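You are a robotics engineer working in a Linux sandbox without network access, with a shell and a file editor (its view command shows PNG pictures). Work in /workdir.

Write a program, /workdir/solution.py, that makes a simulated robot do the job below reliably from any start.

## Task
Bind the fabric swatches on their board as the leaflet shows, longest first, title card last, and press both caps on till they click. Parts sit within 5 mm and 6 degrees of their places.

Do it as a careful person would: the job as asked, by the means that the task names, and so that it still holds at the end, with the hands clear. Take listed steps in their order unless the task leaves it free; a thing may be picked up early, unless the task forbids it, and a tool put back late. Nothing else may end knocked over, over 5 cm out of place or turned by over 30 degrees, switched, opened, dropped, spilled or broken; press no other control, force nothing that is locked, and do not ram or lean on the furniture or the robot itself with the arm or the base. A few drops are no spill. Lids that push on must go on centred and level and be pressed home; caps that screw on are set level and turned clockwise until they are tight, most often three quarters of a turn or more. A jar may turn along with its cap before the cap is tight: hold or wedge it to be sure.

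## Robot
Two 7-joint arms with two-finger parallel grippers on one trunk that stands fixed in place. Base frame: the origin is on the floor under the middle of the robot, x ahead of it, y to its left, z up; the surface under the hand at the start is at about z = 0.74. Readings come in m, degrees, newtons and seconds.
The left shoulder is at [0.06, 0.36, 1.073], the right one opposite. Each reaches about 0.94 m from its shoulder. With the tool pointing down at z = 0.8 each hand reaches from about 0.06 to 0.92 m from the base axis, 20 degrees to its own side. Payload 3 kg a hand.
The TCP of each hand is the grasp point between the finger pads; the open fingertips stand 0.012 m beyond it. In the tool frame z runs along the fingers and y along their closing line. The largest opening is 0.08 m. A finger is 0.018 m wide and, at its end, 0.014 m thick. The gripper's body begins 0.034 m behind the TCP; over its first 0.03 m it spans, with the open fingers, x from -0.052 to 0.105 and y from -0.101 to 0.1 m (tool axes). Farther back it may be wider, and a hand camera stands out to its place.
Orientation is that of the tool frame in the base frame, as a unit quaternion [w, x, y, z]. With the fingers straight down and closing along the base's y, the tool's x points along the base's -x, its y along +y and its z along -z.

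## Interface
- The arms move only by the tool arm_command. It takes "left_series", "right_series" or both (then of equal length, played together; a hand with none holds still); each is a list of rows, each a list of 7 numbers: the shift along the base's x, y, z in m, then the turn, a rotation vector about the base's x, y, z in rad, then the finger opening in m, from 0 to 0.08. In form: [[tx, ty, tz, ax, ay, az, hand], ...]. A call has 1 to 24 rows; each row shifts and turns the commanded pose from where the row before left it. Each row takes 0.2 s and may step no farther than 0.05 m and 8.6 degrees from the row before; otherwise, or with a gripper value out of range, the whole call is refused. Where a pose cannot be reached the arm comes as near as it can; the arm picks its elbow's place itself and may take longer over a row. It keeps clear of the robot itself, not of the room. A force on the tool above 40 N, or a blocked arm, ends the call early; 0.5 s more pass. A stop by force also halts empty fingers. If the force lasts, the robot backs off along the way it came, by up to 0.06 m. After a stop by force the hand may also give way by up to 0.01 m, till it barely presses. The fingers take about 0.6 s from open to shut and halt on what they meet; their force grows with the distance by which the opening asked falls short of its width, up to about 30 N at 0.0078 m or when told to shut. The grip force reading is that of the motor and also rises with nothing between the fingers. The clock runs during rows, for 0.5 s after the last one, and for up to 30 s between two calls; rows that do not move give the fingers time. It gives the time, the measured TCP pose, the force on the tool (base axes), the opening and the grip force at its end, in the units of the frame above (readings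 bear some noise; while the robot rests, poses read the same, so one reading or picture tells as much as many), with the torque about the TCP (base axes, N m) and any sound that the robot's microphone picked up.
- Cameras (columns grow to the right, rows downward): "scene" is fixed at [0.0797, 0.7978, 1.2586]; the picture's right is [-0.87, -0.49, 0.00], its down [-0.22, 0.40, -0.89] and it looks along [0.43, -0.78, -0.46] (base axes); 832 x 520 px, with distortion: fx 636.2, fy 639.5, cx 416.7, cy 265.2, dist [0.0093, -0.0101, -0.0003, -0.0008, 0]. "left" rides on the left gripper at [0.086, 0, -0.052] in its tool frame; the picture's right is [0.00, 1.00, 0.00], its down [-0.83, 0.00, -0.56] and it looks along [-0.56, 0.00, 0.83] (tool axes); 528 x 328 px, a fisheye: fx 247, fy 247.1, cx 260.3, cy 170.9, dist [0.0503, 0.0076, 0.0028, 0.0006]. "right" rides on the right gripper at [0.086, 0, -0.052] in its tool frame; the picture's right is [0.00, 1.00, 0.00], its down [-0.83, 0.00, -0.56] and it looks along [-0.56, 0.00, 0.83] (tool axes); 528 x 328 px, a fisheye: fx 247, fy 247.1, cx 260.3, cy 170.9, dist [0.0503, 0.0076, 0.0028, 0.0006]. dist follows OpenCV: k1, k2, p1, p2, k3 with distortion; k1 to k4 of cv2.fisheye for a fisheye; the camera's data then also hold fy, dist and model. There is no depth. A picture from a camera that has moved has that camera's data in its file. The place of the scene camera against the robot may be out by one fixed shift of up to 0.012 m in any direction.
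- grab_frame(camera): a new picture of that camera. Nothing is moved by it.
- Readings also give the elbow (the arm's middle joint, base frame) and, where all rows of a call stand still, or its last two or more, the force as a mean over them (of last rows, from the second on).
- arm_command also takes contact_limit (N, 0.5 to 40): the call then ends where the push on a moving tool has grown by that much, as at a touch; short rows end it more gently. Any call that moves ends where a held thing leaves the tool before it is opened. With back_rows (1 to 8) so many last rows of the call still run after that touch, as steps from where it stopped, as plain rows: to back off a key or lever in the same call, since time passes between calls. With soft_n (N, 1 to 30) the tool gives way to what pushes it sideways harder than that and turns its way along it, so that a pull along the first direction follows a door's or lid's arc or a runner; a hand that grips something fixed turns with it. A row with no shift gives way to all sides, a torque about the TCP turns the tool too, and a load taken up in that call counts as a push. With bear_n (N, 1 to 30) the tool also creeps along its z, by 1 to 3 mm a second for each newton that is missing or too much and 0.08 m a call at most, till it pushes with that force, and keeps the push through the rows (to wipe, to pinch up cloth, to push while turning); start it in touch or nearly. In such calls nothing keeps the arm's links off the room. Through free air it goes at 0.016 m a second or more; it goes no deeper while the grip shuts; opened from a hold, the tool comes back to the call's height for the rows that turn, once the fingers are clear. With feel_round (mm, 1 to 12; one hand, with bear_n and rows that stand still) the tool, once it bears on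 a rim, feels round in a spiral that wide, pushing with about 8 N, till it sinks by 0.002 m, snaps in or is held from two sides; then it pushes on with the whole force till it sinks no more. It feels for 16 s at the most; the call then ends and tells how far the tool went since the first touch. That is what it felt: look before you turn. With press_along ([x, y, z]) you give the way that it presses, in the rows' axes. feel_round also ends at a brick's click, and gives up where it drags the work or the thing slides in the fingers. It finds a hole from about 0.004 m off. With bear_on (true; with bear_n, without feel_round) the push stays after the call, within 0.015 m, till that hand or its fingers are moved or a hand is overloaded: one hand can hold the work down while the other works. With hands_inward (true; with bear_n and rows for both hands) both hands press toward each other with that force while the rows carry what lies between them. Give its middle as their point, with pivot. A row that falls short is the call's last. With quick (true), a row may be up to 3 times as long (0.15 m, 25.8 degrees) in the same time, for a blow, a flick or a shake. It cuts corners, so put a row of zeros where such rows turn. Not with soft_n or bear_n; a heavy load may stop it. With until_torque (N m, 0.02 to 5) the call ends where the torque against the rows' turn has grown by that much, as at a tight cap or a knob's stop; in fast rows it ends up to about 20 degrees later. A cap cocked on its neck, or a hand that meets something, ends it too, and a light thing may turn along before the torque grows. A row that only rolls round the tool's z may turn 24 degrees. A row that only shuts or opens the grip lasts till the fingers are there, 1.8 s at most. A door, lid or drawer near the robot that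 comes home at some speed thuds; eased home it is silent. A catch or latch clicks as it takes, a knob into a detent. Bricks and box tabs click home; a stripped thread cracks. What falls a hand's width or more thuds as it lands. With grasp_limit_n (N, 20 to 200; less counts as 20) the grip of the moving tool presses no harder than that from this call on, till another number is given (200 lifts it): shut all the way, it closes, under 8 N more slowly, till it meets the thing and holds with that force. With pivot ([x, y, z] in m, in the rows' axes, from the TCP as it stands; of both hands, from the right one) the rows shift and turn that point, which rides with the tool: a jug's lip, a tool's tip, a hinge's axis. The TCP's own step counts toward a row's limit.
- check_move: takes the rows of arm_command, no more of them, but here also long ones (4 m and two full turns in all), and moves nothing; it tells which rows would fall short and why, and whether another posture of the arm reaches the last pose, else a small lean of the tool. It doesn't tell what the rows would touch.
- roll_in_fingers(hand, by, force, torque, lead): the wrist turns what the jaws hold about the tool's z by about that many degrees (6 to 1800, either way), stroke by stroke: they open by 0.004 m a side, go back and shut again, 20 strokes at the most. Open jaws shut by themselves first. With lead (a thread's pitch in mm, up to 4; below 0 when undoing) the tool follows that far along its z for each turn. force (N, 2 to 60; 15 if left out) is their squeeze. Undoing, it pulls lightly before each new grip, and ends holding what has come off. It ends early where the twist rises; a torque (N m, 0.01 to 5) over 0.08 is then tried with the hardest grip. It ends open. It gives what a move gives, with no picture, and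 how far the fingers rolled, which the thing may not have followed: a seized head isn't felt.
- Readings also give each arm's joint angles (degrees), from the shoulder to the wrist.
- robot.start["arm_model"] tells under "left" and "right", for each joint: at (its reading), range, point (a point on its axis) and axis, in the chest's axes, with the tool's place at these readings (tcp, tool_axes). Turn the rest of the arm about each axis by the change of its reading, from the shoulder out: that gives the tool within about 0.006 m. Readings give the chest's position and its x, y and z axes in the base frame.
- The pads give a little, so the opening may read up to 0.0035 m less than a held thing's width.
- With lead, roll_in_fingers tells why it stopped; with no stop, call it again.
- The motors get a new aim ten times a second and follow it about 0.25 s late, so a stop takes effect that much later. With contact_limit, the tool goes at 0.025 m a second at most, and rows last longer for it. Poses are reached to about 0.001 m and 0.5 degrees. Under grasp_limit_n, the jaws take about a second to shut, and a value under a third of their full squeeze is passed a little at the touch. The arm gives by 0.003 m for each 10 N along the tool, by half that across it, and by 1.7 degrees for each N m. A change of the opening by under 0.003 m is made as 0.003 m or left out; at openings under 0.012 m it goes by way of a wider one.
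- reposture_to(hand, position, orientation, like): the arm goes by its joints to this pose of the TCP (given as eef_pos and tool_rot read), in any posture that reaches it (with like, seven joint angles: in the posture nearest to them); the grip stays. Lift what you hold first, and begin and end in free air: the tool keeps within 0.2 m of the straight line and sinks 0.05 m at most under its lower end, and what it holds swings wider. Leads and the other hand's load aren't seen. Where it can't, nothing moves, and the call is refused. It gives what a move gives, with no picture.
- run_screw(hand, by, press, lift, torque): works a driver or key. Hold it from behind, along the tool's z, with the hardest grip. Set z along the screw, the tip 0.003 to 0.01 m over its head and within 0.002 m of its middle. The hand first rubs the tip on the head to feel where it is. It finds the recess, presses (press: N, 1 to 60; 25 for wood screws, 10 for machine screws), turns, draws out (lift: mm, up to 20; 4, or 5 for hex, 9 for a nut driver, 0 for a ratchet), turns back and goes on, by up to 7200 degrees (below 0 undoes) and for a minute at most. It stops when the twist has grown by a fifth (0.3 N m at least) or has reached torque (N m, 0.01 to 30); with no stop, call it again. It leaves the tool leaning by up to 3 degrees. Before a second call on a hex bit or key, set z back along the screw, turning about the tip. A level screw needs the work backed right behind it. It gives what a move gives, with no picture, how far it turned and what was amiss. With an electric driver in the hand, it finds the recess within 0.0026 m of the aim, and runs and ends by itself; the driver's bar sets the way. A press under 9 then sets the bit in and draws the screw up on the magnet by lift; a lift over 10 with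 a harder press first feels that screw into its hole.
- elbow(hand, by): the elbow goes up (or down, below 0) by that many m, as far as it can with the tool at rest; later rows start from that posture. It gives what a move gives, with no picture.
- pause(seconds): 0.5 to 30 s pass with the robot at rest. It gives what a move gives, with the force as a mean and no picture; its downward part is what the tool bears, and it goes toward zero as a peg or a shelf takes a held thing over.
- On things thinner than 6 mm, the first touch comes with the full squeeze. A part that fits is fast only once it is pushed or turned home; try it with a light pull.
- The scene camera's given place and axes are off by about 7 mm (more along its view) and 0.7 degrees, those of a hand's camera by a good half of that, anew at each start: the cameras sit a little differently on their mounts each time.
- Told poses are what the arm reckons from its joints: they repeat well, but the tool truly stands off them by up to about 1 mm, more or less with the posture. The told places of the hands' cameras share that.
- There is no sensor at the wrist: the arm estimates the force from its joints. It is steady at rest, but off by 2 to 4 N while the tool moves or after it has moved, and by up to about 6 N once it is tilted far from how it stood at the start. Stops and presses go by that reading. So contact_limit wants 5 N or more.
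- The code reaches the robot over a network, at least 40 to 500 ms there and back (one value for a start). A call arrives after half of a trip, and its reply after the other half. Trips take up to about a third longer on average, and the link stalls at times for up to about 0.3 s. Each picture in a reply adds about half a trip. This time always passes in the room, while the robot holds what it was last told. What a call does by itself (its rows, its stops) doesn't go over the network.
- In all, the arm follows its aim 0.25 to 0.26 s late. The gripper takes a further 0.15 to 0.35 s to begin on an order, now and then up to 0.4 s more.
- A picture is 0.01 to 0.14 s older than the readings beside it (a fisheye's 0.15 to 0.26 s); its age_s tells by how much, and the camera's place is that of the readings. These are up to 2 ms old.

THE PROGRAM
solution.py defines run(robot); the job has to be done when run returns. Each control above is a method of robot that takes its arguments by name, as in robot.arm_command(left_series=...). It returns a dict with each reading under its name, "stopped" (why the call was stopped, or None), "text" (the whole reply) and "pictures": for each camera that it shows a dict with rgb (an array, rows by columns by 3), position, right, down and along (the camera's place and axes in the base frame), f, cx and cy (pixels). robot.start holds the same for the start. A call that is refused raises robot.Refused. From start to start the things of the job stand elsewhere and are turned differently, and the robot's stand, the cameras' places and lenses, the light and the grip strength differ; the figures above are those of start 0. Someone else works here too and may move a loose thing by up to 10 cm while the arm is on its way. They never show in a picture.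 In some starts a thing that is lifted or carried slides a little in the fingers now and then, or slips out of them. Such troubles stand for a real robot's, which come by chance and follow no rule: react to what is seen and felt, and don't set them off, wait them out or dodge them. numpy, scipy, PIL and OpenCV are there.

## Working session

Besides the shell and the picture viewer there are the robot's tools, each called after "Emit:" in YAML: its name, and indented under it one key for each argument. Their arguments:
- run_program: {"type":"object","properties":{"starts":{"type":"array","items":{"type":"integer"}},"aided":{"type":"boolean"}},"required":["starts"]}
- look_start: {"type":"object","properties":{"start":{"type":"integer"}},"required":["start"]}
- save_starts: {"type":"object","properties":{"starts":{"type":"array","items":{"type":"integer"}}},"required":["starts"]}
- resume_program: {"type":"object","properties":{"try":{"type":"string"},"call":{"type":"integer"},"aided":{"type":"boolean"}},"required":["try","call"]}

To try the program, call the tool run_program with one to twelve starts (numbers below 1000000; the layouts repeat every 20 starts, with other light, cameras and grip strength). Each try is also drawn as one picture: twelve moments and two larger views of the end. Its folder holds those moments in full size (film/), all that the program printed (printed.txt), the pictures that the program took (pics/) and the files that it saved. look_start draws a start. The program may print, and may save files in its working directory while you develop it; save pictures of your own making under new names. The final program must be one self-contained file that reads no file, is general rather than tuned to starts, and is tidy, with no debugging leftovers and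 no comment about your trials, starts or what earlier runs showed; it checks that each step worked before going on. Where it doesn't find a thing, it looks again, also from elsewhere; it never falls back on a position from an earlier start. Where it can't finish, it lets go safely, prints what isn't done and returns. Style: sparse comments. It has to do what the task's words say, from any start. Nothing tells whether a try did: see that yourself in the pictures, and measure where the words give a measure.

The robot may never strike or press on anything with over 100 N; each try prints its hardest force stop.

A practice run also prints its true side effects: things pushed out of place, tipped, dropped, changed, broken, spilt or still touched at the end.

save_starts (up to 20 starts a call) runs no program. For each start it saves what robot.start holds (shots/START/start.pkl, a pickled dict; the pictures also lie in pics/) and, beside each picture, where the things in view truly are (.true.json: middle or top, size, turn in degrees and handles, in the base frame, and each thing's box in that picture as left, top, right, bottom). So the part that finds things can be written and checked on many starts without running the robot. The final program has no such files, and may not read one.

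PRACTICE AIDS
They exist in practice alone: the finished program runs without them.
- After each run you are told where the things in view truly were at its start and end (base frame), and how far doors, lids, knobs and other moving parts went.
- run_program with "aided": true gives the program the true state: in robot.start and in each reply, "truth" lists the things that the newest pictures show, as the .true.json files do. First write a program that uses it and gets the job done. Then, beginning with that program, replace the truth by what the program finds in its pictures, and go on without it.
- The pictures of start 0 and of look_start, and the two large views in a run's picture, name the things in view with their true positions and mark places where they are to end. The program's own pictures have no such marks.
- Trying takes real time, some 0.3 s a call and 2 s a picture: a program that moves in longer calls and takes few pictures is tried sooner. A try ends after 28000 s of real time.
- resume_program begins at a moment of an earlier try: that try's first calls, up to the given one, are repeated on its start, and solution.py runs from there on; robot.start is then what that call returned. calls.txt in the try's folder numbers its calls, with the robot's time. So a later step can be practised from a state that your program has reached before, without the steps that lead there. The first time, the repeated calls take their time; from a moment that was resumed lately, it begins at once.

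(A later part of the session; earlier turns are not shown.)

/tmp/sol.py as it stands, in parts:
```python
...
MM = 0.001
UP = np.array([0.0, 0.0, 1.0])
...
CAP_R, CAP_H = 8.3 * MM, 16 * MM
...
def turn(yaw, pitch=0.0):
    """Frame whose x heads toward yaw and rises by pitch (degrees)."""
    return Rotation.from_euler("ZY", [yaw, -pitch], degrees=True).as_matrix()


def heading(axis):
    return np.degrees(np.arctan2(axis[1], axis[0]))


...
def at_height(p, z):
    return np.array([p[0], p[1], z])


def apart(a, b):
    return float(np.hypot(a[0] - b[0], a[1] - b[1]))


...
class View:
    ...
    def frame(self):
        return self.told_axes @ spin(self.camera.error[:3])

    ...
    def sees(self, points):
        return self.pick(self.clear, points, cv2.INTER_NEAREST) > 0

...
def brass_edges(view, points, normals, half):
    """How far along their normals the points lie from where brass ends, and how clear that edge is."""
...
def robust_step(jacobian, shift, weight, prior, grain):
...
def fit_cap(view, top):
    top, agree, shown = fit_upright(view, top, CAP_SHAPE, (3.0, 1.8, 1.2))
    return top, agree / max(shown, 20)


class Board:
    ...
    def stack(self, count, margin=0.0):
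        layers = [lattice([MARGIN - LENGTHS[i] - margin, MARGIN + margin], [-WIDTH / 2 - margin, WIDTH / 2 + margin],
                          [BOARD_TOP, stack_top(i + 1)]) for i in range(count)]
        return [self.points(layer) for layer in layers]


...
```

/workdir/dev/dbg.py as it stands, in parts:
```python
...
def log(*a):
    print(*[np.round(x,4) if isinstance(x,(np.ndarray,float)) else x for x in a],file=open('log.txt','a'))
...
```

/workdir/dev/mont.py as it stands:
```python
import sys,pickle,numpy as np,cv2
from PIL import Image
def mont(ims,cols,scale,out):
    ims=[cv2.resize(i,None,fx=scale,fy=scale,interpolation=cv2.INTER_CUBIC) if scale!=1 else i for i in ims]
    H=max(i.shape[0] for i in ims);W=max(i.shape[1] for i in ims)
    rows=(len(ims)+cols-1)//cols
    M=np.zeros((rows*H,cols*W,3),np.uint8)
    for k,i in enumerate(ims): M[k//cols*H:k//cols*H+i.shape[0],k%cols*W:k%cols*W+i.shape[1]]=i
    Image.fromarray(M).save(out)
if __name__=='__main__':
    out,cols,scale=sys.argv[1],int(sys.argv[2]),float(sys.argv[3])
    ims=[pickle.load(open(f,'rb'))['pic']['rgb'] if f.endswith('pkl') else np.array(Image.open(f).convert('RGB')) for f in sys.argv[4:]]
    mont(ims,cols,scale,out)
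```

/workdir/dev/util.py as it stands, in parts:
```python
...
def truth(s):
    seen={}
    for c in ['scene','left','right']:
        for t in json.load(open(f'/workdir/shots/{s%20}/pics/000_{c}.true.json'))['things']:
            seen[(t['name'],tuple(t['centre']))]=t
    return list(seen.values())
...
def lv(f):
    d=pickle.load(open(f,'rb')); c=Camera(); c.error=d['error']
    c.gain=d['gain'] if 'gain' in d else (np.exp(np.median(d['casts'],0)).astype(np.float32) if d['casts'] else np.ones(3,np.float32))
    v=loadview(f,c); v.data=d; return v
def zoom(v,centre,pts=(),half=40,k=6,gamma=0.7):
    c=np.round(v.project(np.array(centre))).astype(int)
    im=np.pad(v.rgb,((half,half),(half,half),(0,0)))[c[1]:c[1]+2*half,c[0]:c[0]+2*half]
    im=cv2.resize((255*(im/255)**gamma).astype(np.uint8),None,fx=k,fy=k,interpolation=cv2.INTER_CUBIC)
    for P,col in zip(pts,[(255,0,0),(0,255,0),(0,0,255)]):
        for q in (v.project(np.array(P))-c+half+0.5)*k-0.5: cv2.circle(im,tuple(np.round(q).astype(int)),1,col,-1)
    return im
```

View /workdir/start0/pics/000_scene.png

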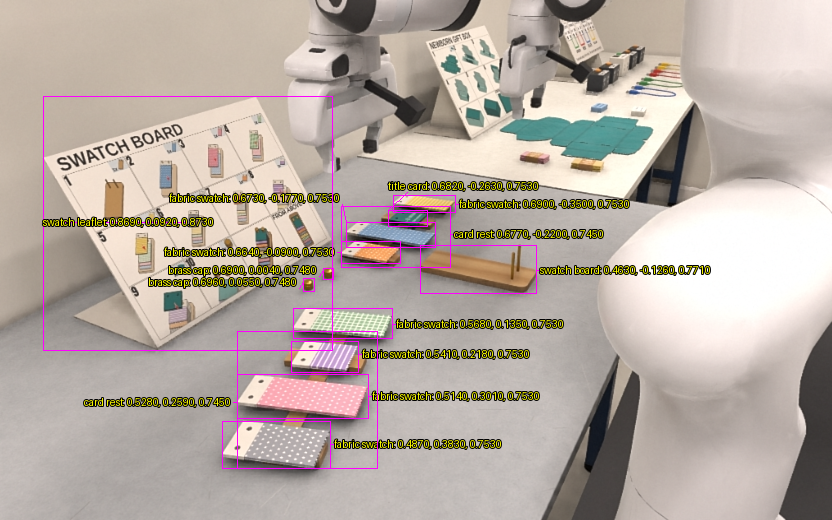

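```bash
cd /workdir/dev; cat > /tmp/a.py <<'E'
from util import *
ims=[]
for f in ['../runs/016_start1/v103.pkl','../runs/013_start1/v015_capafter.pkl']:
    v=lv(f)
    T=[t for t in v.truth if 'cap' in t['name']]
    print(v.tcp,T)
    for t in T: ims.append(zoom(v,t['centre'],half=40,k=5))
v=lv('../runs/016_start15/v038.pkl'); print([t for t in v.truth if abs(t['centre'][2]-0.753)>0.001])
ims.append(cv2.resize(v.rgb.astype(np.uint8),None,fx=1.22,fy=1.22)[:400,:])
H=max(i.shape[0] for i in ims)
from PIL import Image
Image.fromarray(np.hstack([np.pad(i,((0,H-i.shape[0]),(0,0),(0,0))) for i in ims])).save('/tmp/o.png')
E
PYTHONPATH=. python /tmp/a.py; ls ../runs/016_start1/*.pkl | tail -3; tail -12 ../runs/016_start1/log.txt | cut -c1-200
```

```text
../runs/016_start1/v101.pkl
../runs/016_start1/v102.pkl
../runs/016_start1/v103.pkl
  play l 22 {} -> [0.5796, 0.4397, 0.9203] hd 35.0 F [0.6, 1.0, 2.7] T [-0.25, 0.12, -0.02] op 0.0683 0.0 t 384.9    [26, 9, -34, 135, 5, 33, -157]
PARK ('left', {}, [26, 9, -34, 135, 5, 33, -157])
  play r 21 {} -> [0.6136, 0.1709, 0.8358] hd 9.9 F [1.3, 2.2, -0.2] T [-0.23, 0.16, -0.13] op 0.0337 0.0 t 389.6    [36, 50, 11, 85, -40, 32, -116]
  look v102.pkl
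  play r 3 {} -> [0.6535, 0.1762, 0.8358] hd 9.9 F [-0.1, -0.7, 0.6] T [0.14, 0.02, 0.07] op 0.0337 0.0 t 390.9    [34, 56, 13, 74, -38, 36, -122]
  play r 3 {'contact_limit': 9} -> [0.6533, 0.1772, 0.7802] hd 10.1 F [-0.8, -0.7, 1.1] T [0.07, -0.05, 0.09] op 0.0337 0.1 t 393.9    [35, 62, 11, 71, -40, 33, -120]
  look v103.pkl
PICK_CAP None
PLAN_CAP None
PARK ('left', {}, [26, 9, -34, 135, 5, 33, -157])
  play r 24 {} -> [0.5793, -0.4406, 0.9202] hd -34.9 F [0.3, -0.2, -0.4] T [-0.04, 0.2, 0.21] op 0.0337 0.0 t 400.7    [-13, 8, 5, 135, -5, 33, -150]
PARK ('right', {}, [-13, 8, 5, 135, -5, 33, -150])Traceback (most recent call last):
  File "/tmp/a.py", line 1, in <module>
    from util import *
  File "/workdir/dev/util.py", line 4, in <module>
    from mont import mont
  File "/workdir/dev/mont.py", line 1, in <module>
    import sys,pickle,numpy as np,cv2
ModuleNotFoundError: No module named 'cv2'
```

View /tmp/o.png

```text
The path /tmp/o.png does not exist. Please provide a valid path.
```

```bash
cd /workdir/dev; echo $PYTHONPATH; which python python3; sed -i '1i import sys; sys.path.insert(0,"/workdir/dev")' /tmp/a.py; python /tmp/a.py
```

```text
/bin/python
/bin/python3
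[0.6533 0.1772 0.7802] [{'name': 'brass cap', 'centre': [0.653, 0.177, 0.748], 'size': [0.017, 0.017, 0.016], 'yaw': -121.0, 'tilt': 90, 'foot_top_z': [0.738, 0.759]}, {'name': 'brass cap', 'centre': [0.746, 0.016, 0.8], 'size': [0.017, 0.017, 0.016], 'yaw': -117.0, 'tilt': 0, 'foot_top_z': [0.792, 0.808]}]
[ 0.7484 -0.0146  0.8369] [{'name': 'brass cap', 'centre': [0.753, 0.019, 0.802], 'size': [0.017, 0.017, 0.016], 'yaw': -97.0, 'tilt': 0, 'foot_top_z': [0.793, 0.81]}, {'name': 'brass cap', 'centre': [0.743, -0.005, 0.799], 'size': [0.017, 0.017, 0.016], 'yaw': -96.0, 'tilt': 90, 'foot_top_z': [0.789, 0.81]}]
[{'name': 'swatch board', 'centre': [0.694, 0.103, 0.771], 'size': [0.072, 0.195, 0.062], 'yaw': 95.0, 'tilt': 0, 'foot_top_z': [0.74, 0.802]}, {'name': 'fabric swatch', 'centre': [0.698, 0.103, 0.754], 'size': [0.056, 0.168, 0.005], 'yaw': 95.0, 'tilt': 0, 'foot_top_z': [0.752, 0.757]}, {'name': 'fabric swatch', 'centre': [0.69, 0.103, 0.759], 'size': [0.056, 0.153, 0.005], 'yaw': 95.0, 'tilt': 0, 'foot_top_z': [0.757, 0.762]}, {'name': 'fabric swatch', 'centre': [0.729, 0.153, 0.758], 'size': [0.056, 0.138, 0.005], 'yaw': 76.0, 'tilt': 19, 'foot_top_z': [0.74, 0.777]}, {'name': 'brass cap', 'centre': [0.536, 0.116, 0.748], 'size': [0.017, 0.017, 0.016], 'yaw': 67.0, 'tilt': 0, 'foot_top_z': [0.74, 0.756]}, {'name': 'brass cap', 'centre': [0.554, 0.161, 0.748], 'size': [0.017, 0.017, 0.016], 'yaw': 65.0, 'tilt': 0, 'foot_top_z': [0.74, 0.756]}, {'name': 'card rest', 'centre': [0.804, 0.348, 0.745], 'size': [0.3, 0.11, 0.011], 'yaw': -87.0, 'tilt': 0, 'foot_top_z': [0.74, 0.751]}, {'name': 'card rest', 'centre': [0.621, -0.139, 0.745], 'size': [0.3, 0.11, 0.011], 'yaw': -77.0, 'tilt': 0, 'foot_top_z': [0.74, 0.751]}, {'name': 'swatch leaflet', 'centre': [1.014, 0.162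, 0.873], 'size': [0.42, 0.193, 0.265], 'yaw': -91.0, 'tilt': 0, 'foot_top_z': [0.74, 1.005]}]
```

View /tmp/o.png

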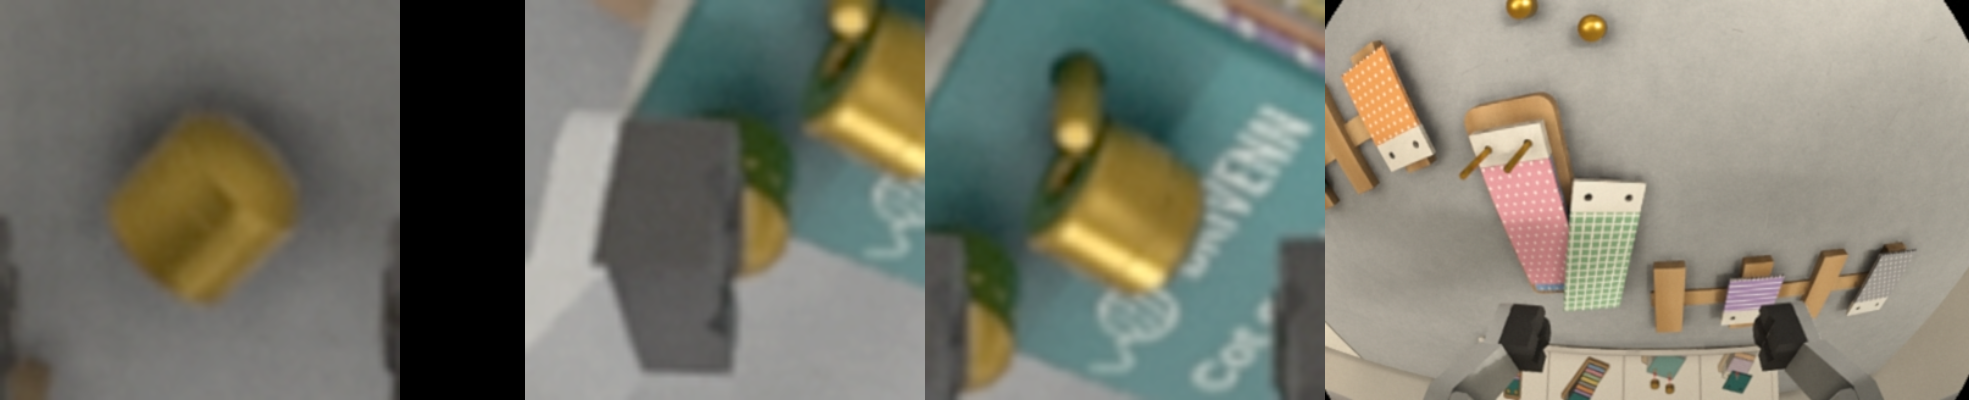

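```bash
cd /workdir/dev; cat > /tmp/capfit.py <<'E'
import sys; sys.path.insert(0,"/workdir/dev")
from util import *
PROFILE=[(8*MM,2*MM),(7*MM,5.5*MM),(5*MM,CAP_R),(-8*MM,CAP_R)]
def circle(count):
    a=np.arange(count)*2*np.pi/count
    return np.stack([np.cos(a),np.sin(a),0*a],1)
def frame_along(axis):
    return turn(heading(axis),np.degrees(np.arcsin(np.clip(axis[2],-1,1)))-90)
def outline(view,place,axis,count=40,profile=None):
    pts=place+np.vstack([r*circle(36)+h*UP for h,r in (profile or PROFILE)])@frame_along(axis).T
    reach=np.linalg.norm(place-view.place); frame=frame_along((place-view.place)/reach)
    q=(pts-view.place)@frame
    hull=cv2.convexHull((q[:,:2]/q[:,2:]*reach).astype(np.float32))[:,0]
    hull=np.vstack([hull,hull[:1]])
    run=np.r_[0,np.cumsum(np.linalg.norm(np.diff(hull,axis=0),axis=1))]
    flat=np.stack([np.interp(np.linspace(0,run[-1],count,endpoint=False),run,c) for c in hull.T],1)
    along=np.roll(flat,-1,0)-np.roll(flat,1,0)
    normals=along[:,::-1]*[1,-1]/np.linalg.norm(along,axis=1,keepdims=True)
    return place+flat@frame[:,:2].T,normals@frame[:,:2].T
def fitc(views,place,axis,zprior=0.02,profile=None,dbg=False):
    grain=np.mean([np.linalg.norm(v.place-place)/v.focal[0] for v in views])
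    for half in (3.0,1.8,1.2):
        O=[outline(v,place,axis,profile=profile) for v in views]
        E=[brass_edges(v,*o,half*MM) for v,o in zip(views,O)]
        normals=np.vstack([o[1] for o in O]); shift=np.concatenate([e[0] for e in E]); weight=np.concatenate([e[1] for e in E])
        J=np.column_stack([normals,np.ones(len(normals))])
        x,good=robust_step(J,shift,weight,np.array([0.05,0.05,zprior,1.0]),grain)
        place=place+x[:3]
    miss=shift-J@x
    shown=sum(v.sees(o[0]).sum() for v,o in zip(views,O))
    score=np.sum(weight*np.exp(-0.5*(miss/max(0.3*MM,0.6*grain))**2))/max(shown,25)
    if dbg: return place,score,x[3],miss,weight,O
    return place,score,x[3]
def triples():
    out=[]
    for r in sorted(glob.glob('/workdir/runs/01[56]_start*')):
        L=open(r+'/log.txt').read().split('\n')
        for i,l in enumerate(L):
            if l.startswith('PLAN_CAP') and 'None' not in l:
                fs=[]
                for m in L[i+1:]:
                    if m.startswith('  look'): fs.append(r+'/'+m.split()[1])
                    if m.startswith('PICK_CAP'): break
                if len(fs)==3 and 'None' not in m: out.append(fs)
    return out
if __name__=='__main__':
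    R=[];M=[];ims=[]
    for fs in triples():
        V=[lv(f) for f in fs]
        t=min([t for t in V[1].truth if 'cap' in t['name']],key=lambda t:apart(t['centre'],V[1].tcp))
        c=np.array(t['centre'])
        p,s,g,miss,w,O=fitc(V[:2],c,UP,dbg=True)
        p0=fitc(V[:1],c,UP,50)[0]
        p2,s2,g2=fitc(V[2:],p,UP,50)
        f=turn(heading(V[2].axes[:,1])+90)
        R.append(np.r_[(p-c)@f*1000,s,g*1000,(p0-p)@f[:,:2]*1000,(p2-p)@f[:,:2]*1000,s2])
        if len(ims)<12: ims+= [zoom(v,p,[o[0]],half=32,k=5) for v,o in zip(V,O+[outline(V[2],p2,UP)])]
    R=np.array(R); np.set_printoptions(precision=2,suppress=True,linewidth=150)
    print(len(R)); print(R.mean(0)); print(R.std(0))
    mont(ims,6,1,'/tmp/o.png')
E
python /tmp/capfit.py
```

```text
33
[ 0.04 -0.09  0.61  0.86 -0.13 -0.09  0.04 -0.51  0.01  0.59]
[0.72 0.61 0.4  0.03 0.05 0.07 0.16 0.41 0.7  0.05]
```

View /tmp/o.png

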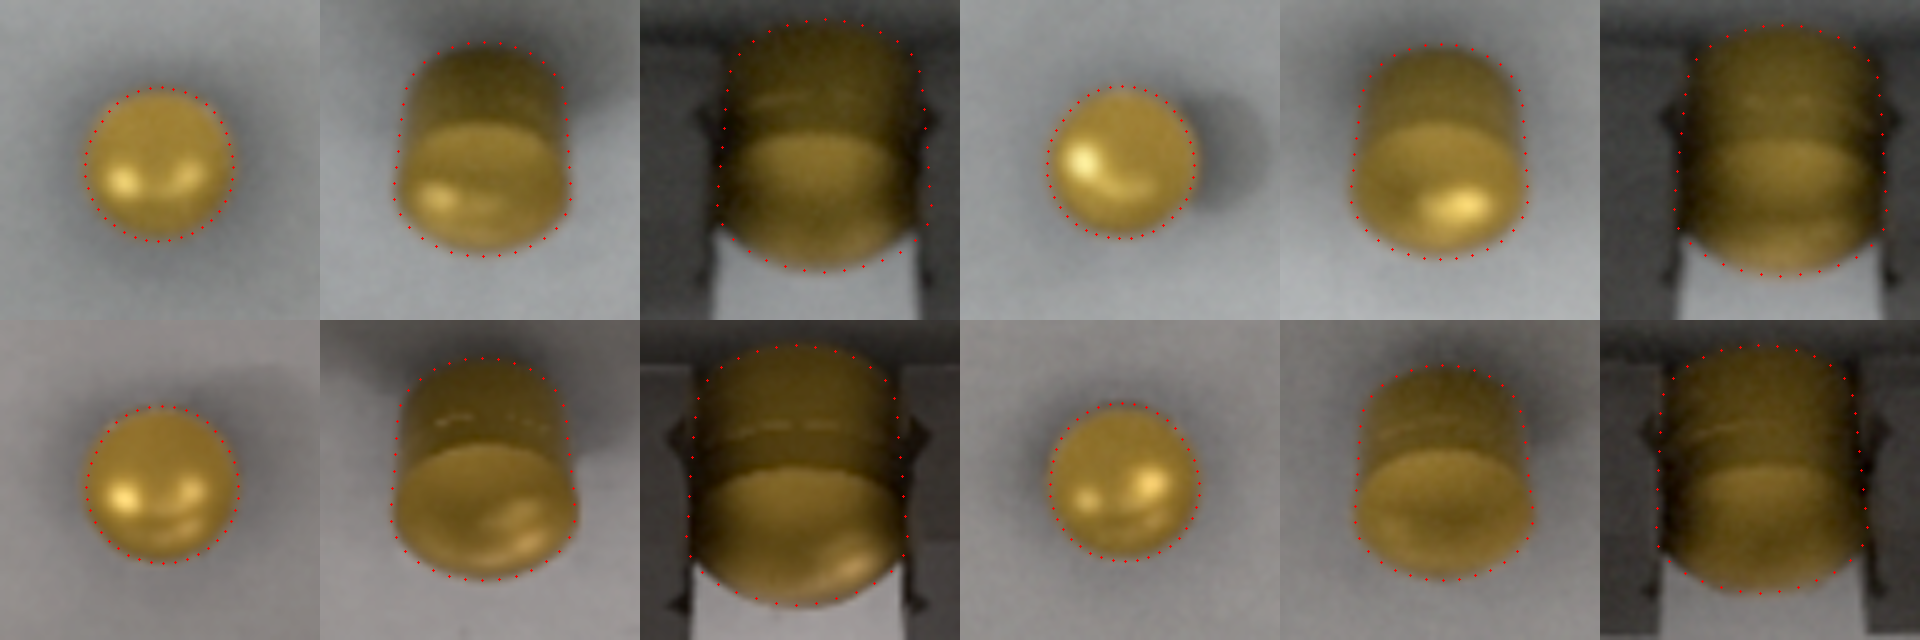

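```bash
cd /workdir/dev; cat > /tmp/capfit2.py <<'E'
import sys; sys.path.insert(0,"/tmp")
from capfit import *
T=triples()[::2]
VS=[[lv(f) for f in fs] for fs in T]
CS=[np.array(min([t for t in V[1].truth if 'cap' in t['name']],key=lambda t:apart(t['centre'],V[1].tcp))['centre']) for V in VS]
Vl=[lv('../runs/016_start1/v102.pkl'),lv('../runs/016_start1/v103.pkl')]
Vs=[lv('../runs/013_start1/v015_capafter.pkl')]
np.set_printoptions(precision=2,suppress=True,linewidth=150)
for prof in ([(8,2),(7,5.5),(5,8.3),(-8,8.3)],[(8.3,2),(7.3,5.3),(5,8.2),(-7.3,8.2),(-8,7.5)],[(8.3,1.5),(7.3,5),(5,8.15),(-7,8.15),(-8,7)],[(8.5,2),(7.5,5.5),(5.5,8.15),(-7,8.15),(-7.8,7.3)],[(8,2),(7,5.5),(5,8.2),(-7,8.2),(-8,7)]):
    prof=[(h*MM,r*MM) for h,r in prof]; R=[]
    for V,c in zip(VS,CS):
        p,s,g=fitc(V[:2],c,UP,profile=prof); p2,s2,g2=fitc(V[2:],p,UP,50,profile=prof)
        f=turn(heading(V[2].axes[:,1])+90)
        R.append(np.r_[(p-c)[2]*1000,s,g*1000,(p2-p)@f[:,0]*1000,(p2-V[2].tcp)@f[:,1]*1000,s2])
    R=np.array(R); print(R.mean(0),R.std(0))
    for V,c in ((Vl,[0.653,0.177,0.748]),(Vl[:1],[0.653,0.177,0.748]),(Vs,[0.743,-0.005,0.799]),(VS[0][:2],CS[0])):
        ax=[UP,-UP]+list(circle(24)); S=np.array([fitc(V,np.array(c),a,profile=prof)[1] for a in ax])
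        k=np.argmax(S[2:]); print('   up/down',S[:2],'best lying',k*15,S[2+k].round(2),'opp',S[2+(k+12)%24].round(2),'perp',S[2+(k+6)%24].round(2),S[2+(k+18)%24].round(2))
print(R[:,4])
E
python /tmp/capfit2.py
```

```text
[ 0.67  0.86 -0.12 -0.52  0.11  0.59] [0.35 0.03 0.05 0.43 0.73 0.07]
   up/down [0.46 0.47] best lying 330 0.83 opp 0.68 perp 0.49 0.6
   up/down [0.66 0.64] best lying 330 0.83 opp 0.65 perp 0.78 0.8
   up/down [0.46 0.45] best lying 180 0.74 opp 0.7 perp 0.33 0.25
   up/down [0.88 0.87] best lying 180 0.65 opp 0.64 perp 0.54 0.54
[ 0.3   0.86  0.02 -0.5   0.17  0.61] [0.36 0.04 0.06 0.55 0.65 0.07]
   up/down [0.53 0.53] best lying 330 0.88 opp 0.66 perp 0.53 0.6
   up/down [0.67 0.68] best lying 330 0.9 opp 0.7 perp 0.75 0.74
   up/down [0.44 0.36] best lying 180 0.73 opp 0.71 perp 0.28 0.34
   up/down [0.91 0.9 ] best lying 180 0.67 opp 0.64 perp 0.54 0.59
[ 0.19  0.85  0.08 -0.59  0.13  0.59] [0.36 0.04 0.06 0.7  0.73 0.06]
   up/down [0.54 0.54] best lying 330 0.9 opp 0.73 perp 0.52 0.61
   up/down [0.68 0.67] best lying 330 0.92 opp 0.72 perp 0.78 0.73
   up/down [0.42 0.39] best lying 180 0.73 opp 0.7 perp 0.34 0.32
   up/down [0.91 0.89] best lying 180 0.71 opp 0.64 perp 0.58 0.61
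[-0.11  0.86  0.03 -0.57  0.14  0.59] [0.38 0.04 0.06 0.56 0.71 0.07]
   up/down [0.55 0.51] best lying 330 0.9 opp 0.67 perp 0.5 0.58
   up/down [0.69 0.68] best lying 330 0.9 opp 0.77 perp 0.69 0.74
   up/down [0.42 0.41] best lying 180 0.75 opp 0.75 perp 0.31 0.27
   up/down [0.91 0.9 ] best lying 180 0.68 opp 0.62 perp 0.53 0.58
[ 0.19  0.86  0.04 -0.58  0.13  0.59] [0.36 0.04 0.06 0.7  0.73 0.06]
   up/down [0.53 0.54] best lying 330 0.88 opp 0.73 perp 0.53 0.6
   up/down [0.67 0.69] best lying 330 0.9 opp 0.74 perp 0.8 0.79
   up/down [0.42 0.34] best lying 165 0.7 opp 0.65 perp 0.42 0.33
   up/down [0.9  0.91] best lying 180 0.68 opp 0.68 perp 0.6 0.63
[-1.58  0.52  0.71  0.04  0.45  1.04  0.68  0.59  0.34 -0.74 -0.87  0.16 -1.12  0.79  0.59  0.62 -0.05]
```

```bash
cd /workdir/dev; cat > /tmp/capfit3.py <<'E'
import sys,re; sys.path.insert(0,"/tmp")
from capfit import *
prof=[(h*MM,r*MM) for h,r in [(8.5,2),(7.5,5.5),(5.5,8.15),(-7,8.15),(-7.8,7.3)]]
for fs in triples():
    V=[lv(f) for f in fs]; run=os.path.dirname(fs[0]); hand=V[0].data['cam']
    c=np.array(min([t for t in V[1].truth if 'cap' in t['name']],key=lambda t:apart(t['centre'],V[1].tcp))['centre'])
    p,s,g=fitc(V[:2],c,UP,profile=prof); p2,s2,g2=fitc(V[2:],p,UP,50,profile=prof)
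    old=fit_cap(V[2],at_height(V[2].tcp,0.756))[0]
    ys=[];cur=None
    L=open(run+'/log.txt').read().split('\n')
    for i,l in enumerate(L):
        if l.startswith('PLAN_CARD') and 'None' not in l: cur=re.search("'(left|right)'",l).group(1)
        if l.startswith('REGARD (') and cur==hand: ys.append(float(l.split('[')[1].split(',')[1]))
    y=V[2].axes[:,1]; f=turn(heading(y)+90)
    print(run[-8:],hand[0],'cap y %.2f old %.2f pre %.2f'%((p2-V[2].tcp)@f[:,1]*1e3,(old-V[2].tcp)@f[:,1]*1e3,(p-V[2].tcp)@f[:,1]*1e3),'card y %.2f +- %.2f'%(-np.median(ys),np.std(ys)) if ys else '', 'dx %.2f'%((p2-p)@f[:,0]*1e3),'z %.2f'%((p-c)[2]*1e3))
E
python /tmp/capfit3.py
```

```text
5_start0 l cap y -1.59 old -0.91 pre 0.08 card y 1.20 +- 0.97 dx -0.09 z 0.13
5_start0 l cap y -0.53 old -0.91 pre 0.67 card y 1.20 +- 0.97 dx -0.53 z -0.21
5_start2 l cap y 0.57 old 0.33 pre 0.35 card y 0.40 +- 0.21 dx -1.29 z -0.49
5_start2 r cap y -0.58 old -0.63 pre -0.47 card y -0.50 +- 0.20 dx -0.49 z -0.98
5_start3 l cap y 0.68 old 0.79 pre -0.16 card y 0.10 +- 0.20 dx -0.60 z -0.54
5_start3 r cap y -0.36 old -0.47 pre -0.02 card y -0.60 +- 0.19 dx -0.35 z -0.13
5_start4 r cap y 0.06 old 0.01 pre 0.41 card y -0.00 +- 0.25 dx -0.26 z -0.17
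5_start4 r cap y 0.17 old -0.09 pre 0.46 card y -0.00 +- 0.25 dx -0.82 z -0.43
5_start5 r cap y 0.42 old 0.48 pre 0.72 card y 0.30 +- 0.11 dx -0.78 z -0.22
5_start5 l cap y 0.28 old 0.62 pre -0.23 card y 0.05 +- 0.17 dx -0.13 z -0.35
5_start6 r cap y 0.97 old 0.74 pre 0.37 card y 0.80 +- 0.22 dx -0.31 z -0.24
5_start6 l cap y -0.03 old -0.14 pre 0.07 card y -0.30 +- 0.23 dx -0.65 z -0.65
5_start7 r cap y 0.91 old 0.59 pre 0.22 card y 0.30 +- 0.34 dx -2.25 z -1.17
5_start7 r cap y 0.15 old 0.46 pre -0.07 card y 0.30 +- 0.34 dx -0.61 z -0.26
5_start8 l cap y 0.57 old 0.78 pre -0.03 card y 0.40 +- 0.19 dx -0.84 z -0.15
5_start8 r cap y 0.75 old 1.11 pre 0.23 card y 0.50 +- 0.44 dx 0.11 z -0.39
6_start1 r cap y 0.33 old 0.25 pre 0.04 card y 0.35 +- 0.22 dx 0.01 z -0.05
6_start1 r cap y 0.30 old 0.40 pre -0.66 card y 0.35 +- 0.22 dx 0.17 z -0.39
_start10 r cap y -0.70 old -0.78 pre -0.07 card y -0.70 +- 0.22 dx -0.17 z 0.25
_start10 r cap y -0.82 old -0.86 pre -0.18 card y -0.70 +- 0.22 dx -0.76 z 0.08
_start11 l cap y -0.87 old -1.06 pre -0.43 card y -0.45 +- 0.15 dx -0.51 z -0.19
_start11 l cap y -0.76 old -0.98 pre 0.12 card y -0.45 +- 0.15 dx -0.84 z 0.02
_start13 l cap y 0.35 old 0.50 pre 0.61 card y 0.15 +- 0.19 dx -0.30 z 0.11
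_start13 r cap y 1.11 old 0.78 pre 0.54 card y 0.80 +- 0.18 dx -0.47 z -0.92
_start14 l cap y -0.95 old -1.00 pre -0.03 card y -0.80 +- 0.18 dx -1.15 z -0.26
_start14 r cap y -0.79 old -0.87 pre -0.22 card y 0.20 +- 0.20 dx -0.61 z 0.27
_start16 r cap y 0.60 old 1.05 pre 0.36 card y 0.90 +- 0.19 dx 0.17 z 0.46
_start17 r cap y 0.56 old 0.60 pre -0.13 card y 0.40 +- 0.11 dx -0.46 z 0.27
_start17 l cap y 0.57 old 0.43 pre 0.16 card y 0.30 +- 0.28 dx -0.34 z 0.04
_start18 r cap y 0.96 old 0.79 pre -0.16 card y 0.70 +- 0.23 dx -0.98 z 0.30
_start18 r cap y 0.57 old 0.58 pre -0.42 card y 0.70 +- 0.23 dx -0.61 z 0.33
_start19 l cap y 0.37 old 0.28 pre 0.80 card y -0.30 +- 0.17 dx 0.40 z 0.54
_start19 l cap y -0.06 old 0.05 pre -0.39 card y -0.30 +- 0.17 dx -0.43 z 0.21
```

```bash
cd /workdir/runs; grep -n -B4 -A3 "40 N\|above 40\|force on" 016_start13/log.txt | cut -c1-330 | head -30; grep -h "PLAN_CARD" 016_start12/log.txt 016_start9/log.txt 016_start16/log.txt| cut -c1-200 | sed "s/'//g"; cd ../dev; python - <<'E'
from util import *
for s in (9,12,16):
    print(s,[(t['name'],t['centre'],t['yaw']) for t in truth(s) if t['name'] in('swatch board','brass cap','swatch leaflet')])
E
```

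```text
333-  play l 1 {} -> [0.5671, 0.0565, 0.8177] hd -40.0 F [-1.2, -0.4, 2.1] T [0.18, 0.01, 0.11] op 0.0162 22.6 t 305.0    [40, 29, -9, 121, 12, 25, -198]
334-  look v076.pkl
335-REGARD_CAP [-1.5, -0.6, 2.7]
336-  play l 5 {'contact_limit': 7} -> [0.5666, 0.0565, 0.8087] hd -40.0 F [-1.3, -1.2, 3.1] T [0.26, -0.11, 0.24] op 0.0162 22.1 t 306.8    [40, 30, -8, 121, 12, 24, -198]
337:  play l 6 {'contact_limit': 14} -> [0.5672, 0.056, 0.8052] hd -40.0 F [-1.3, -1.0, 2.5] T [0.04, -0.02, 0.2] op 0.0165 21.9 t 308.3 stopped in row 5 (left hand): the force on the tool changed by as much as was asked; the commanded pose now li ['heard: snap']  [37, 31, -6, 121, 9, 24, -196]
338-  play l 4 {} -> [0.5672, 0.056, 0.8052] hd -40.0 F [-1.2, -1.0, 2.4] T [0.03, -0.01, 0.21] op 0.0254 0.0 t 310.1    [37, 31, -6, 121, 9, 24, -196]
339-SET_CAP True
340-  play l 6 {} -> [0.5366, 0.0643, 0.8357] hd -40.0 F [-0.8, -1.2, 1.1] T [0.2, 0.01, 0.22] op 0.0254 0.0 t 311.9    [38, 23, -6, 128, 6, 24, -193]
--
348-  look v078.pkl
349-  play r 3 {} -> [0.5167, -0.1405, 0.8345] hd 0.1 F [0.2, 0.3, 0.2] T [-0.03, 0.02, -0.07] op 0.0347 0.1 t 321.2    [55, 19, -26, 138, 18, 21, -166]
350-  play r 3 {'contact_limit': 9} -> [0.5163, -0.1392, 0.7786] hd 0.1 F [-0.4, 0.2, -0.8] T [0.11, -0.12, 0.11] op 0.0347 0.1 t 324.2    [48, 28, -18, 136, 23, 14, -170]
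351-  look v079.pkl
352:  play r 2 {'contact_limit': 9} -> [0.5169, -0.1401, 0.7536] hd 0.1 F [0.2, 0.8, -0.5] T [0.0, 0.02, -0.01] op 0.0347 0.1 t 326.5 stopped in row 2 (right hand): the force on the tool passed its limit at 40 N (the readings are from after the   [46, 32, -15, 135, 27, 11, -173]
353-  play r 4 {'grasp_limit_n': 25} -> [0.5168, -0.1402, 0.7536] hd 0.1 F [0.1, 0.8, -0.4] T [0.01, 0.03, 0.0] op 0.0162 21.8 t 328.7    [46, 32, -15, 135, 27, 11, -173]
354-  look v080.pkl
355-  play r 4 {} -> [0.5163, -0.1403, 0.8404] hd -0.0 F [-0.7, 1.0, -0.4] T [0.05, -0.16, -0.02] op 0.0162 21.3 t 330.2    [55, 18, -27, 139, 15, 21, -164]
--
364-  play r 1 {} -> [0.5682, 0.0248, 0.8187] hd -60.1 F [0.3, 0.8, -0.1] T [0.0, -0.12, -0.05] op 0.0162 21.6 t 336.9    [70, 43, -34, 106, 27, 42, -98]
365-  look v082.pkl
366-REGARD_CAP [-1.3, 0.4, 2.4]
367-  play r 5 {'contact_limit': 7} -> [0.5684, 0.0242, 0.8092] hd -60.1 F [-1.4, 2.2, 0.0] T [-0.08, -0.12, 0.37] op 0.0162 21.9 t 338.6    [70, 44, -34, 105, 28, 41, -98]
368:  play r 6 {'contact_limit': 14} -> [0.5682, 0.0249, 0.8053] hd -60.1 F [-0.1, -0.2, 0.6] T [0.1, -0.04, 0.09] op 0.0165 21.6 t 340.3 stopped in row 6 (right hand): the force on the tool changed by as much as was asked; the commanded pose now l ['heard: snap']  [69, 44, -33, 105, 28, 41, -98]
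369-  play r 4 {} -> [0.5681, 0.025, 0.8054] hd -60.1 F [0.1, 0.1, 0.3] T [0.06, -0.04, 0.11] op 0.0254 0.1 t 341.9    [69, 44, -33, 105, 28, 41, -98]
370-SET_CAP True
371-  play r 7 {} -> [0.5505, 0.0734, 0.8344] hd -60.1 F [-0.2, -0.1, 0.1] T [0.18, 0.0, 0.11] op 0.0254 0.1 t 343.9    [73, 43, -34, 101, 26, 46, -92]
PLAN_CARD (0, right, (pos, [-42.0, 0.0, 2.0], lean -4.0, roll -0.0, yaw -0.0), 0.072, [794.8, -130.6, 756.0], 0.4, 0.0)
PLAN_CARD (1, left, (pos, [-35.0, 0.0, 2.0], lean 4.0, roll -0.0, yaw 0.0), 0.072, [765.8, 318.0, 756.0], -11.1, 0.0)
PLAN_CARD (2, left, (pos, [-80.0, 0.0, 2.0], lean -4.0, roll -0.0, yaw -0.0), 0.072, [724.1, 147.2, 756.0], -10.9, 0.0)
PLAN_CARD (2, left, (pos, [-80.0, 0.0, 2.0], lean -4.0, roll -0.0, yaw -0.0), 0.072, [724.4, 148.3, 756.0], -11.0, 0.0)
PLAN_CARD (2, left, (pos, [-80.0, 0.0, 2.0], lean -4.0, roll -0.0, yaw -0.0), 0.072, [724.3, 148.4, 756.0], -11.2, 0.0)
PLAN_CARD (2, left, (pos, [-80.0, 0.0, 2.0], lean -4.0, roll -0.0, yaw -0.0), 0.072, [724.2, 148.3, 756.0], -11.5, 0.0)
PLAN_CARD (2, left, (pos, [-80.0, 0.0, 2.0], lean -4.0, roll -0.0, yaw -0.0), 0.072, [724.4, 148.4, 756.0], -11.3, 0.0)
PLAN_CARD (2, left, (pos, [-80.0, 0.0, 2.0], lean -4.0, roll -0.0, yaw -0.0), 0.072, [724.4, 148.5, 756.0], -11.0, 0.0)
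PLAN_CARD (2, left, (pos, [-80.0, 0.0, 2.0], lean -4.0, roll -0.0, yaw -0.0), 0.072, [724.3, 148.8, 756.0], -11.0, 0.0)
PLAN_CARD (2, left, (pos, [-80.0, 0.0, 2.0], lean -4.0, roll -0.0, yaw -0.0), 0.072, [724.6, 148.6, 756.0], -11.2, 0.0)
PLAN_CARD (2, left, (pos, [-80.0, 0.0, 2.0], lean -4.0, roll -0.0, yaw -0.0), 0.072, [724.2, 148.6, 756.0], -11.3, 0.0)
PLAN_CARD (2, left, (pos, [-80.0, 0.0, 2.0], lean -4.0, roll -0.0, yaw -0.0), 0.072, [724.5, 148.7, 756.0], -10.7, 0.0)
PLAN_CARD (2, left, (pos, [-80.0, 0.0, 2.0], lean -4.0, roll -0.0, yaw -0.0), 0.072, [724.4, 148.5, 756.0], -11.5, 0.0)
PLAN_CARD (2, left, (pos, [-80.0, 0.0, 2.0], lean -4.0, roll -0.0, yaw -0.0), 0.072, [724.3, 148.5, 756.0], -11.4, 0.0)
PLAN_CARD (0, right, (pos, [-35.0, 0.0, 2.0], lean 20.0, roll -0.0, yaw 0.0), 0.072, [741.5, -167.0, 756.0], 0.8, 0.0)
PLAN_CARD (1, left, (pos, [-35.0, 0.0, 2.0], lean 20.0, roll -0.0, yaw 0.0), 0.072, [733.7, 344.7, 756.0], 16.3, 0.0)
PLAN_CARD (2, left, (pos, [-35.0, 0.0, 2.0], lean 20.0, roll -0.0, yaw 0.0), 0.072, [775.6, 173.4, 756.0], 16.5, 0.0)
PLAN_CARD (3, right, (pos, [-66.0, 0.0, 2.0], lean 20.0, roll -0.0, yaw 0.0), 0.072, [721.3, -342.3, 756.0], 1.0, 0.0)
PLAN_CARD (4, left, (pos, [-56.0, 0.0, 2.0], lean 20.0, roll -0.0, yaw 0.0), 0.072, [687.5, 422.2, 756.0], 16.2, 0.0)
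PLAN_CARD (5, right, (pos, [-49.0, 0.0, 2.0], lean 20.0, roll -0.0, yaw 0.0), 0.072, [702.8, -80.3, 756.0], 0.6, 0.0)
PLAN_CARD (6, left, (pos, [-42.0, 0.0, 2.0], lean 20.0, roll -0.0, yaw 0.0), 0.072, [722.4, 249.8, 756.0], 16.2, 0.0)
PLAN_CARD (7, right, (pos, [-35.0, 0.0, 2.0], lean 20.0, roll -0.0, yaw 0.0), 0.072, [690.9, -255.2, 756.0], 0.9, 0.0)
PLAN_CARD (0, right, (pos, [-35.0, 0.0, 2.0], lean 20.0, roll -0.0, yaw 0.0), 0.072, [676.1, -187.3, 756.0], 9.3, 0.0)
PLAN_CARD (1, left, (pos, [-35.0, 0.0, 2.0], lean 20.0, roll -0.0, yaw 0.0), 0.072, [655.2, 297.1, 756.0], 18.7, 0.0)
PLAN_CARD (2, left, (pos, [-35.0, 0.0, 2.0], lean 20.0, roll -0.0, yaw 0.0), 0.072, [703.9, 129.5, 756.0], 18.8, 0.0)
PLAN_CARD (3, right, (pos, [-35.0, 0.0, 2.3], lean 4.0, roll -0.0, yaw 0.0), 0.072, [681.6, -363.5, 756.0], 9.2, 0.0)
PLAN_CARD (4, left, (pos, [-56.0, 0.0, 2.0], lean 20.0, roll -0.0, yaw 0.0), 0.072, [606.1, 372.0, 756.0], 18.6, 0.0)
PLAN_CARD (5, right, (pos, [-49.0, 0.0, 2.0], lean 20.0, roll -0.0, yaw 0.0), 0.072, [625.3, -107.8, 756.0], 8.8, 0.0)
PLAN_CARD (6, left, (pos, [-42.0, 0.0, 2.0], lean 20.0, roll -0.0, yaw 0.0), 0.072, [647.5, 202.6, 756.0], 18.6, 0.0)
PLAN_CARD (7, right, (pos, [-35.0, 0.0, 2.0], lean 20.0, roll -0.0, yaw 0.0), 0.072, [638.2, -281.8, 756.0], 9.1, 0.0)
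9 [('swatch board', [0.718, 0.018, 0.771], -91.0), ('brass cap', [0.812, -0.086, 0.748], 92.0), ('brass cap', [0.542, -0.152, 0.748], 167.0)]
12 [('swatch board', [0.737, 0.052, 0.771], 85.0), ('brass cap', [0.52, 0.287, 0.748], 109.0), ('brass cap', [0.606, -0.048, 0.748], -140.0), ('swatch leaflet', [0.959, 0.053, 0.873], -92.0)]
16 [('swatch board', [0.715, 0.006, 0.771], -90.0), ('brass cap', [0.56, -0.04, 0.748], 34.0), ('brass cap', [0.772, -0.108, 0.748], 118.0)]
```

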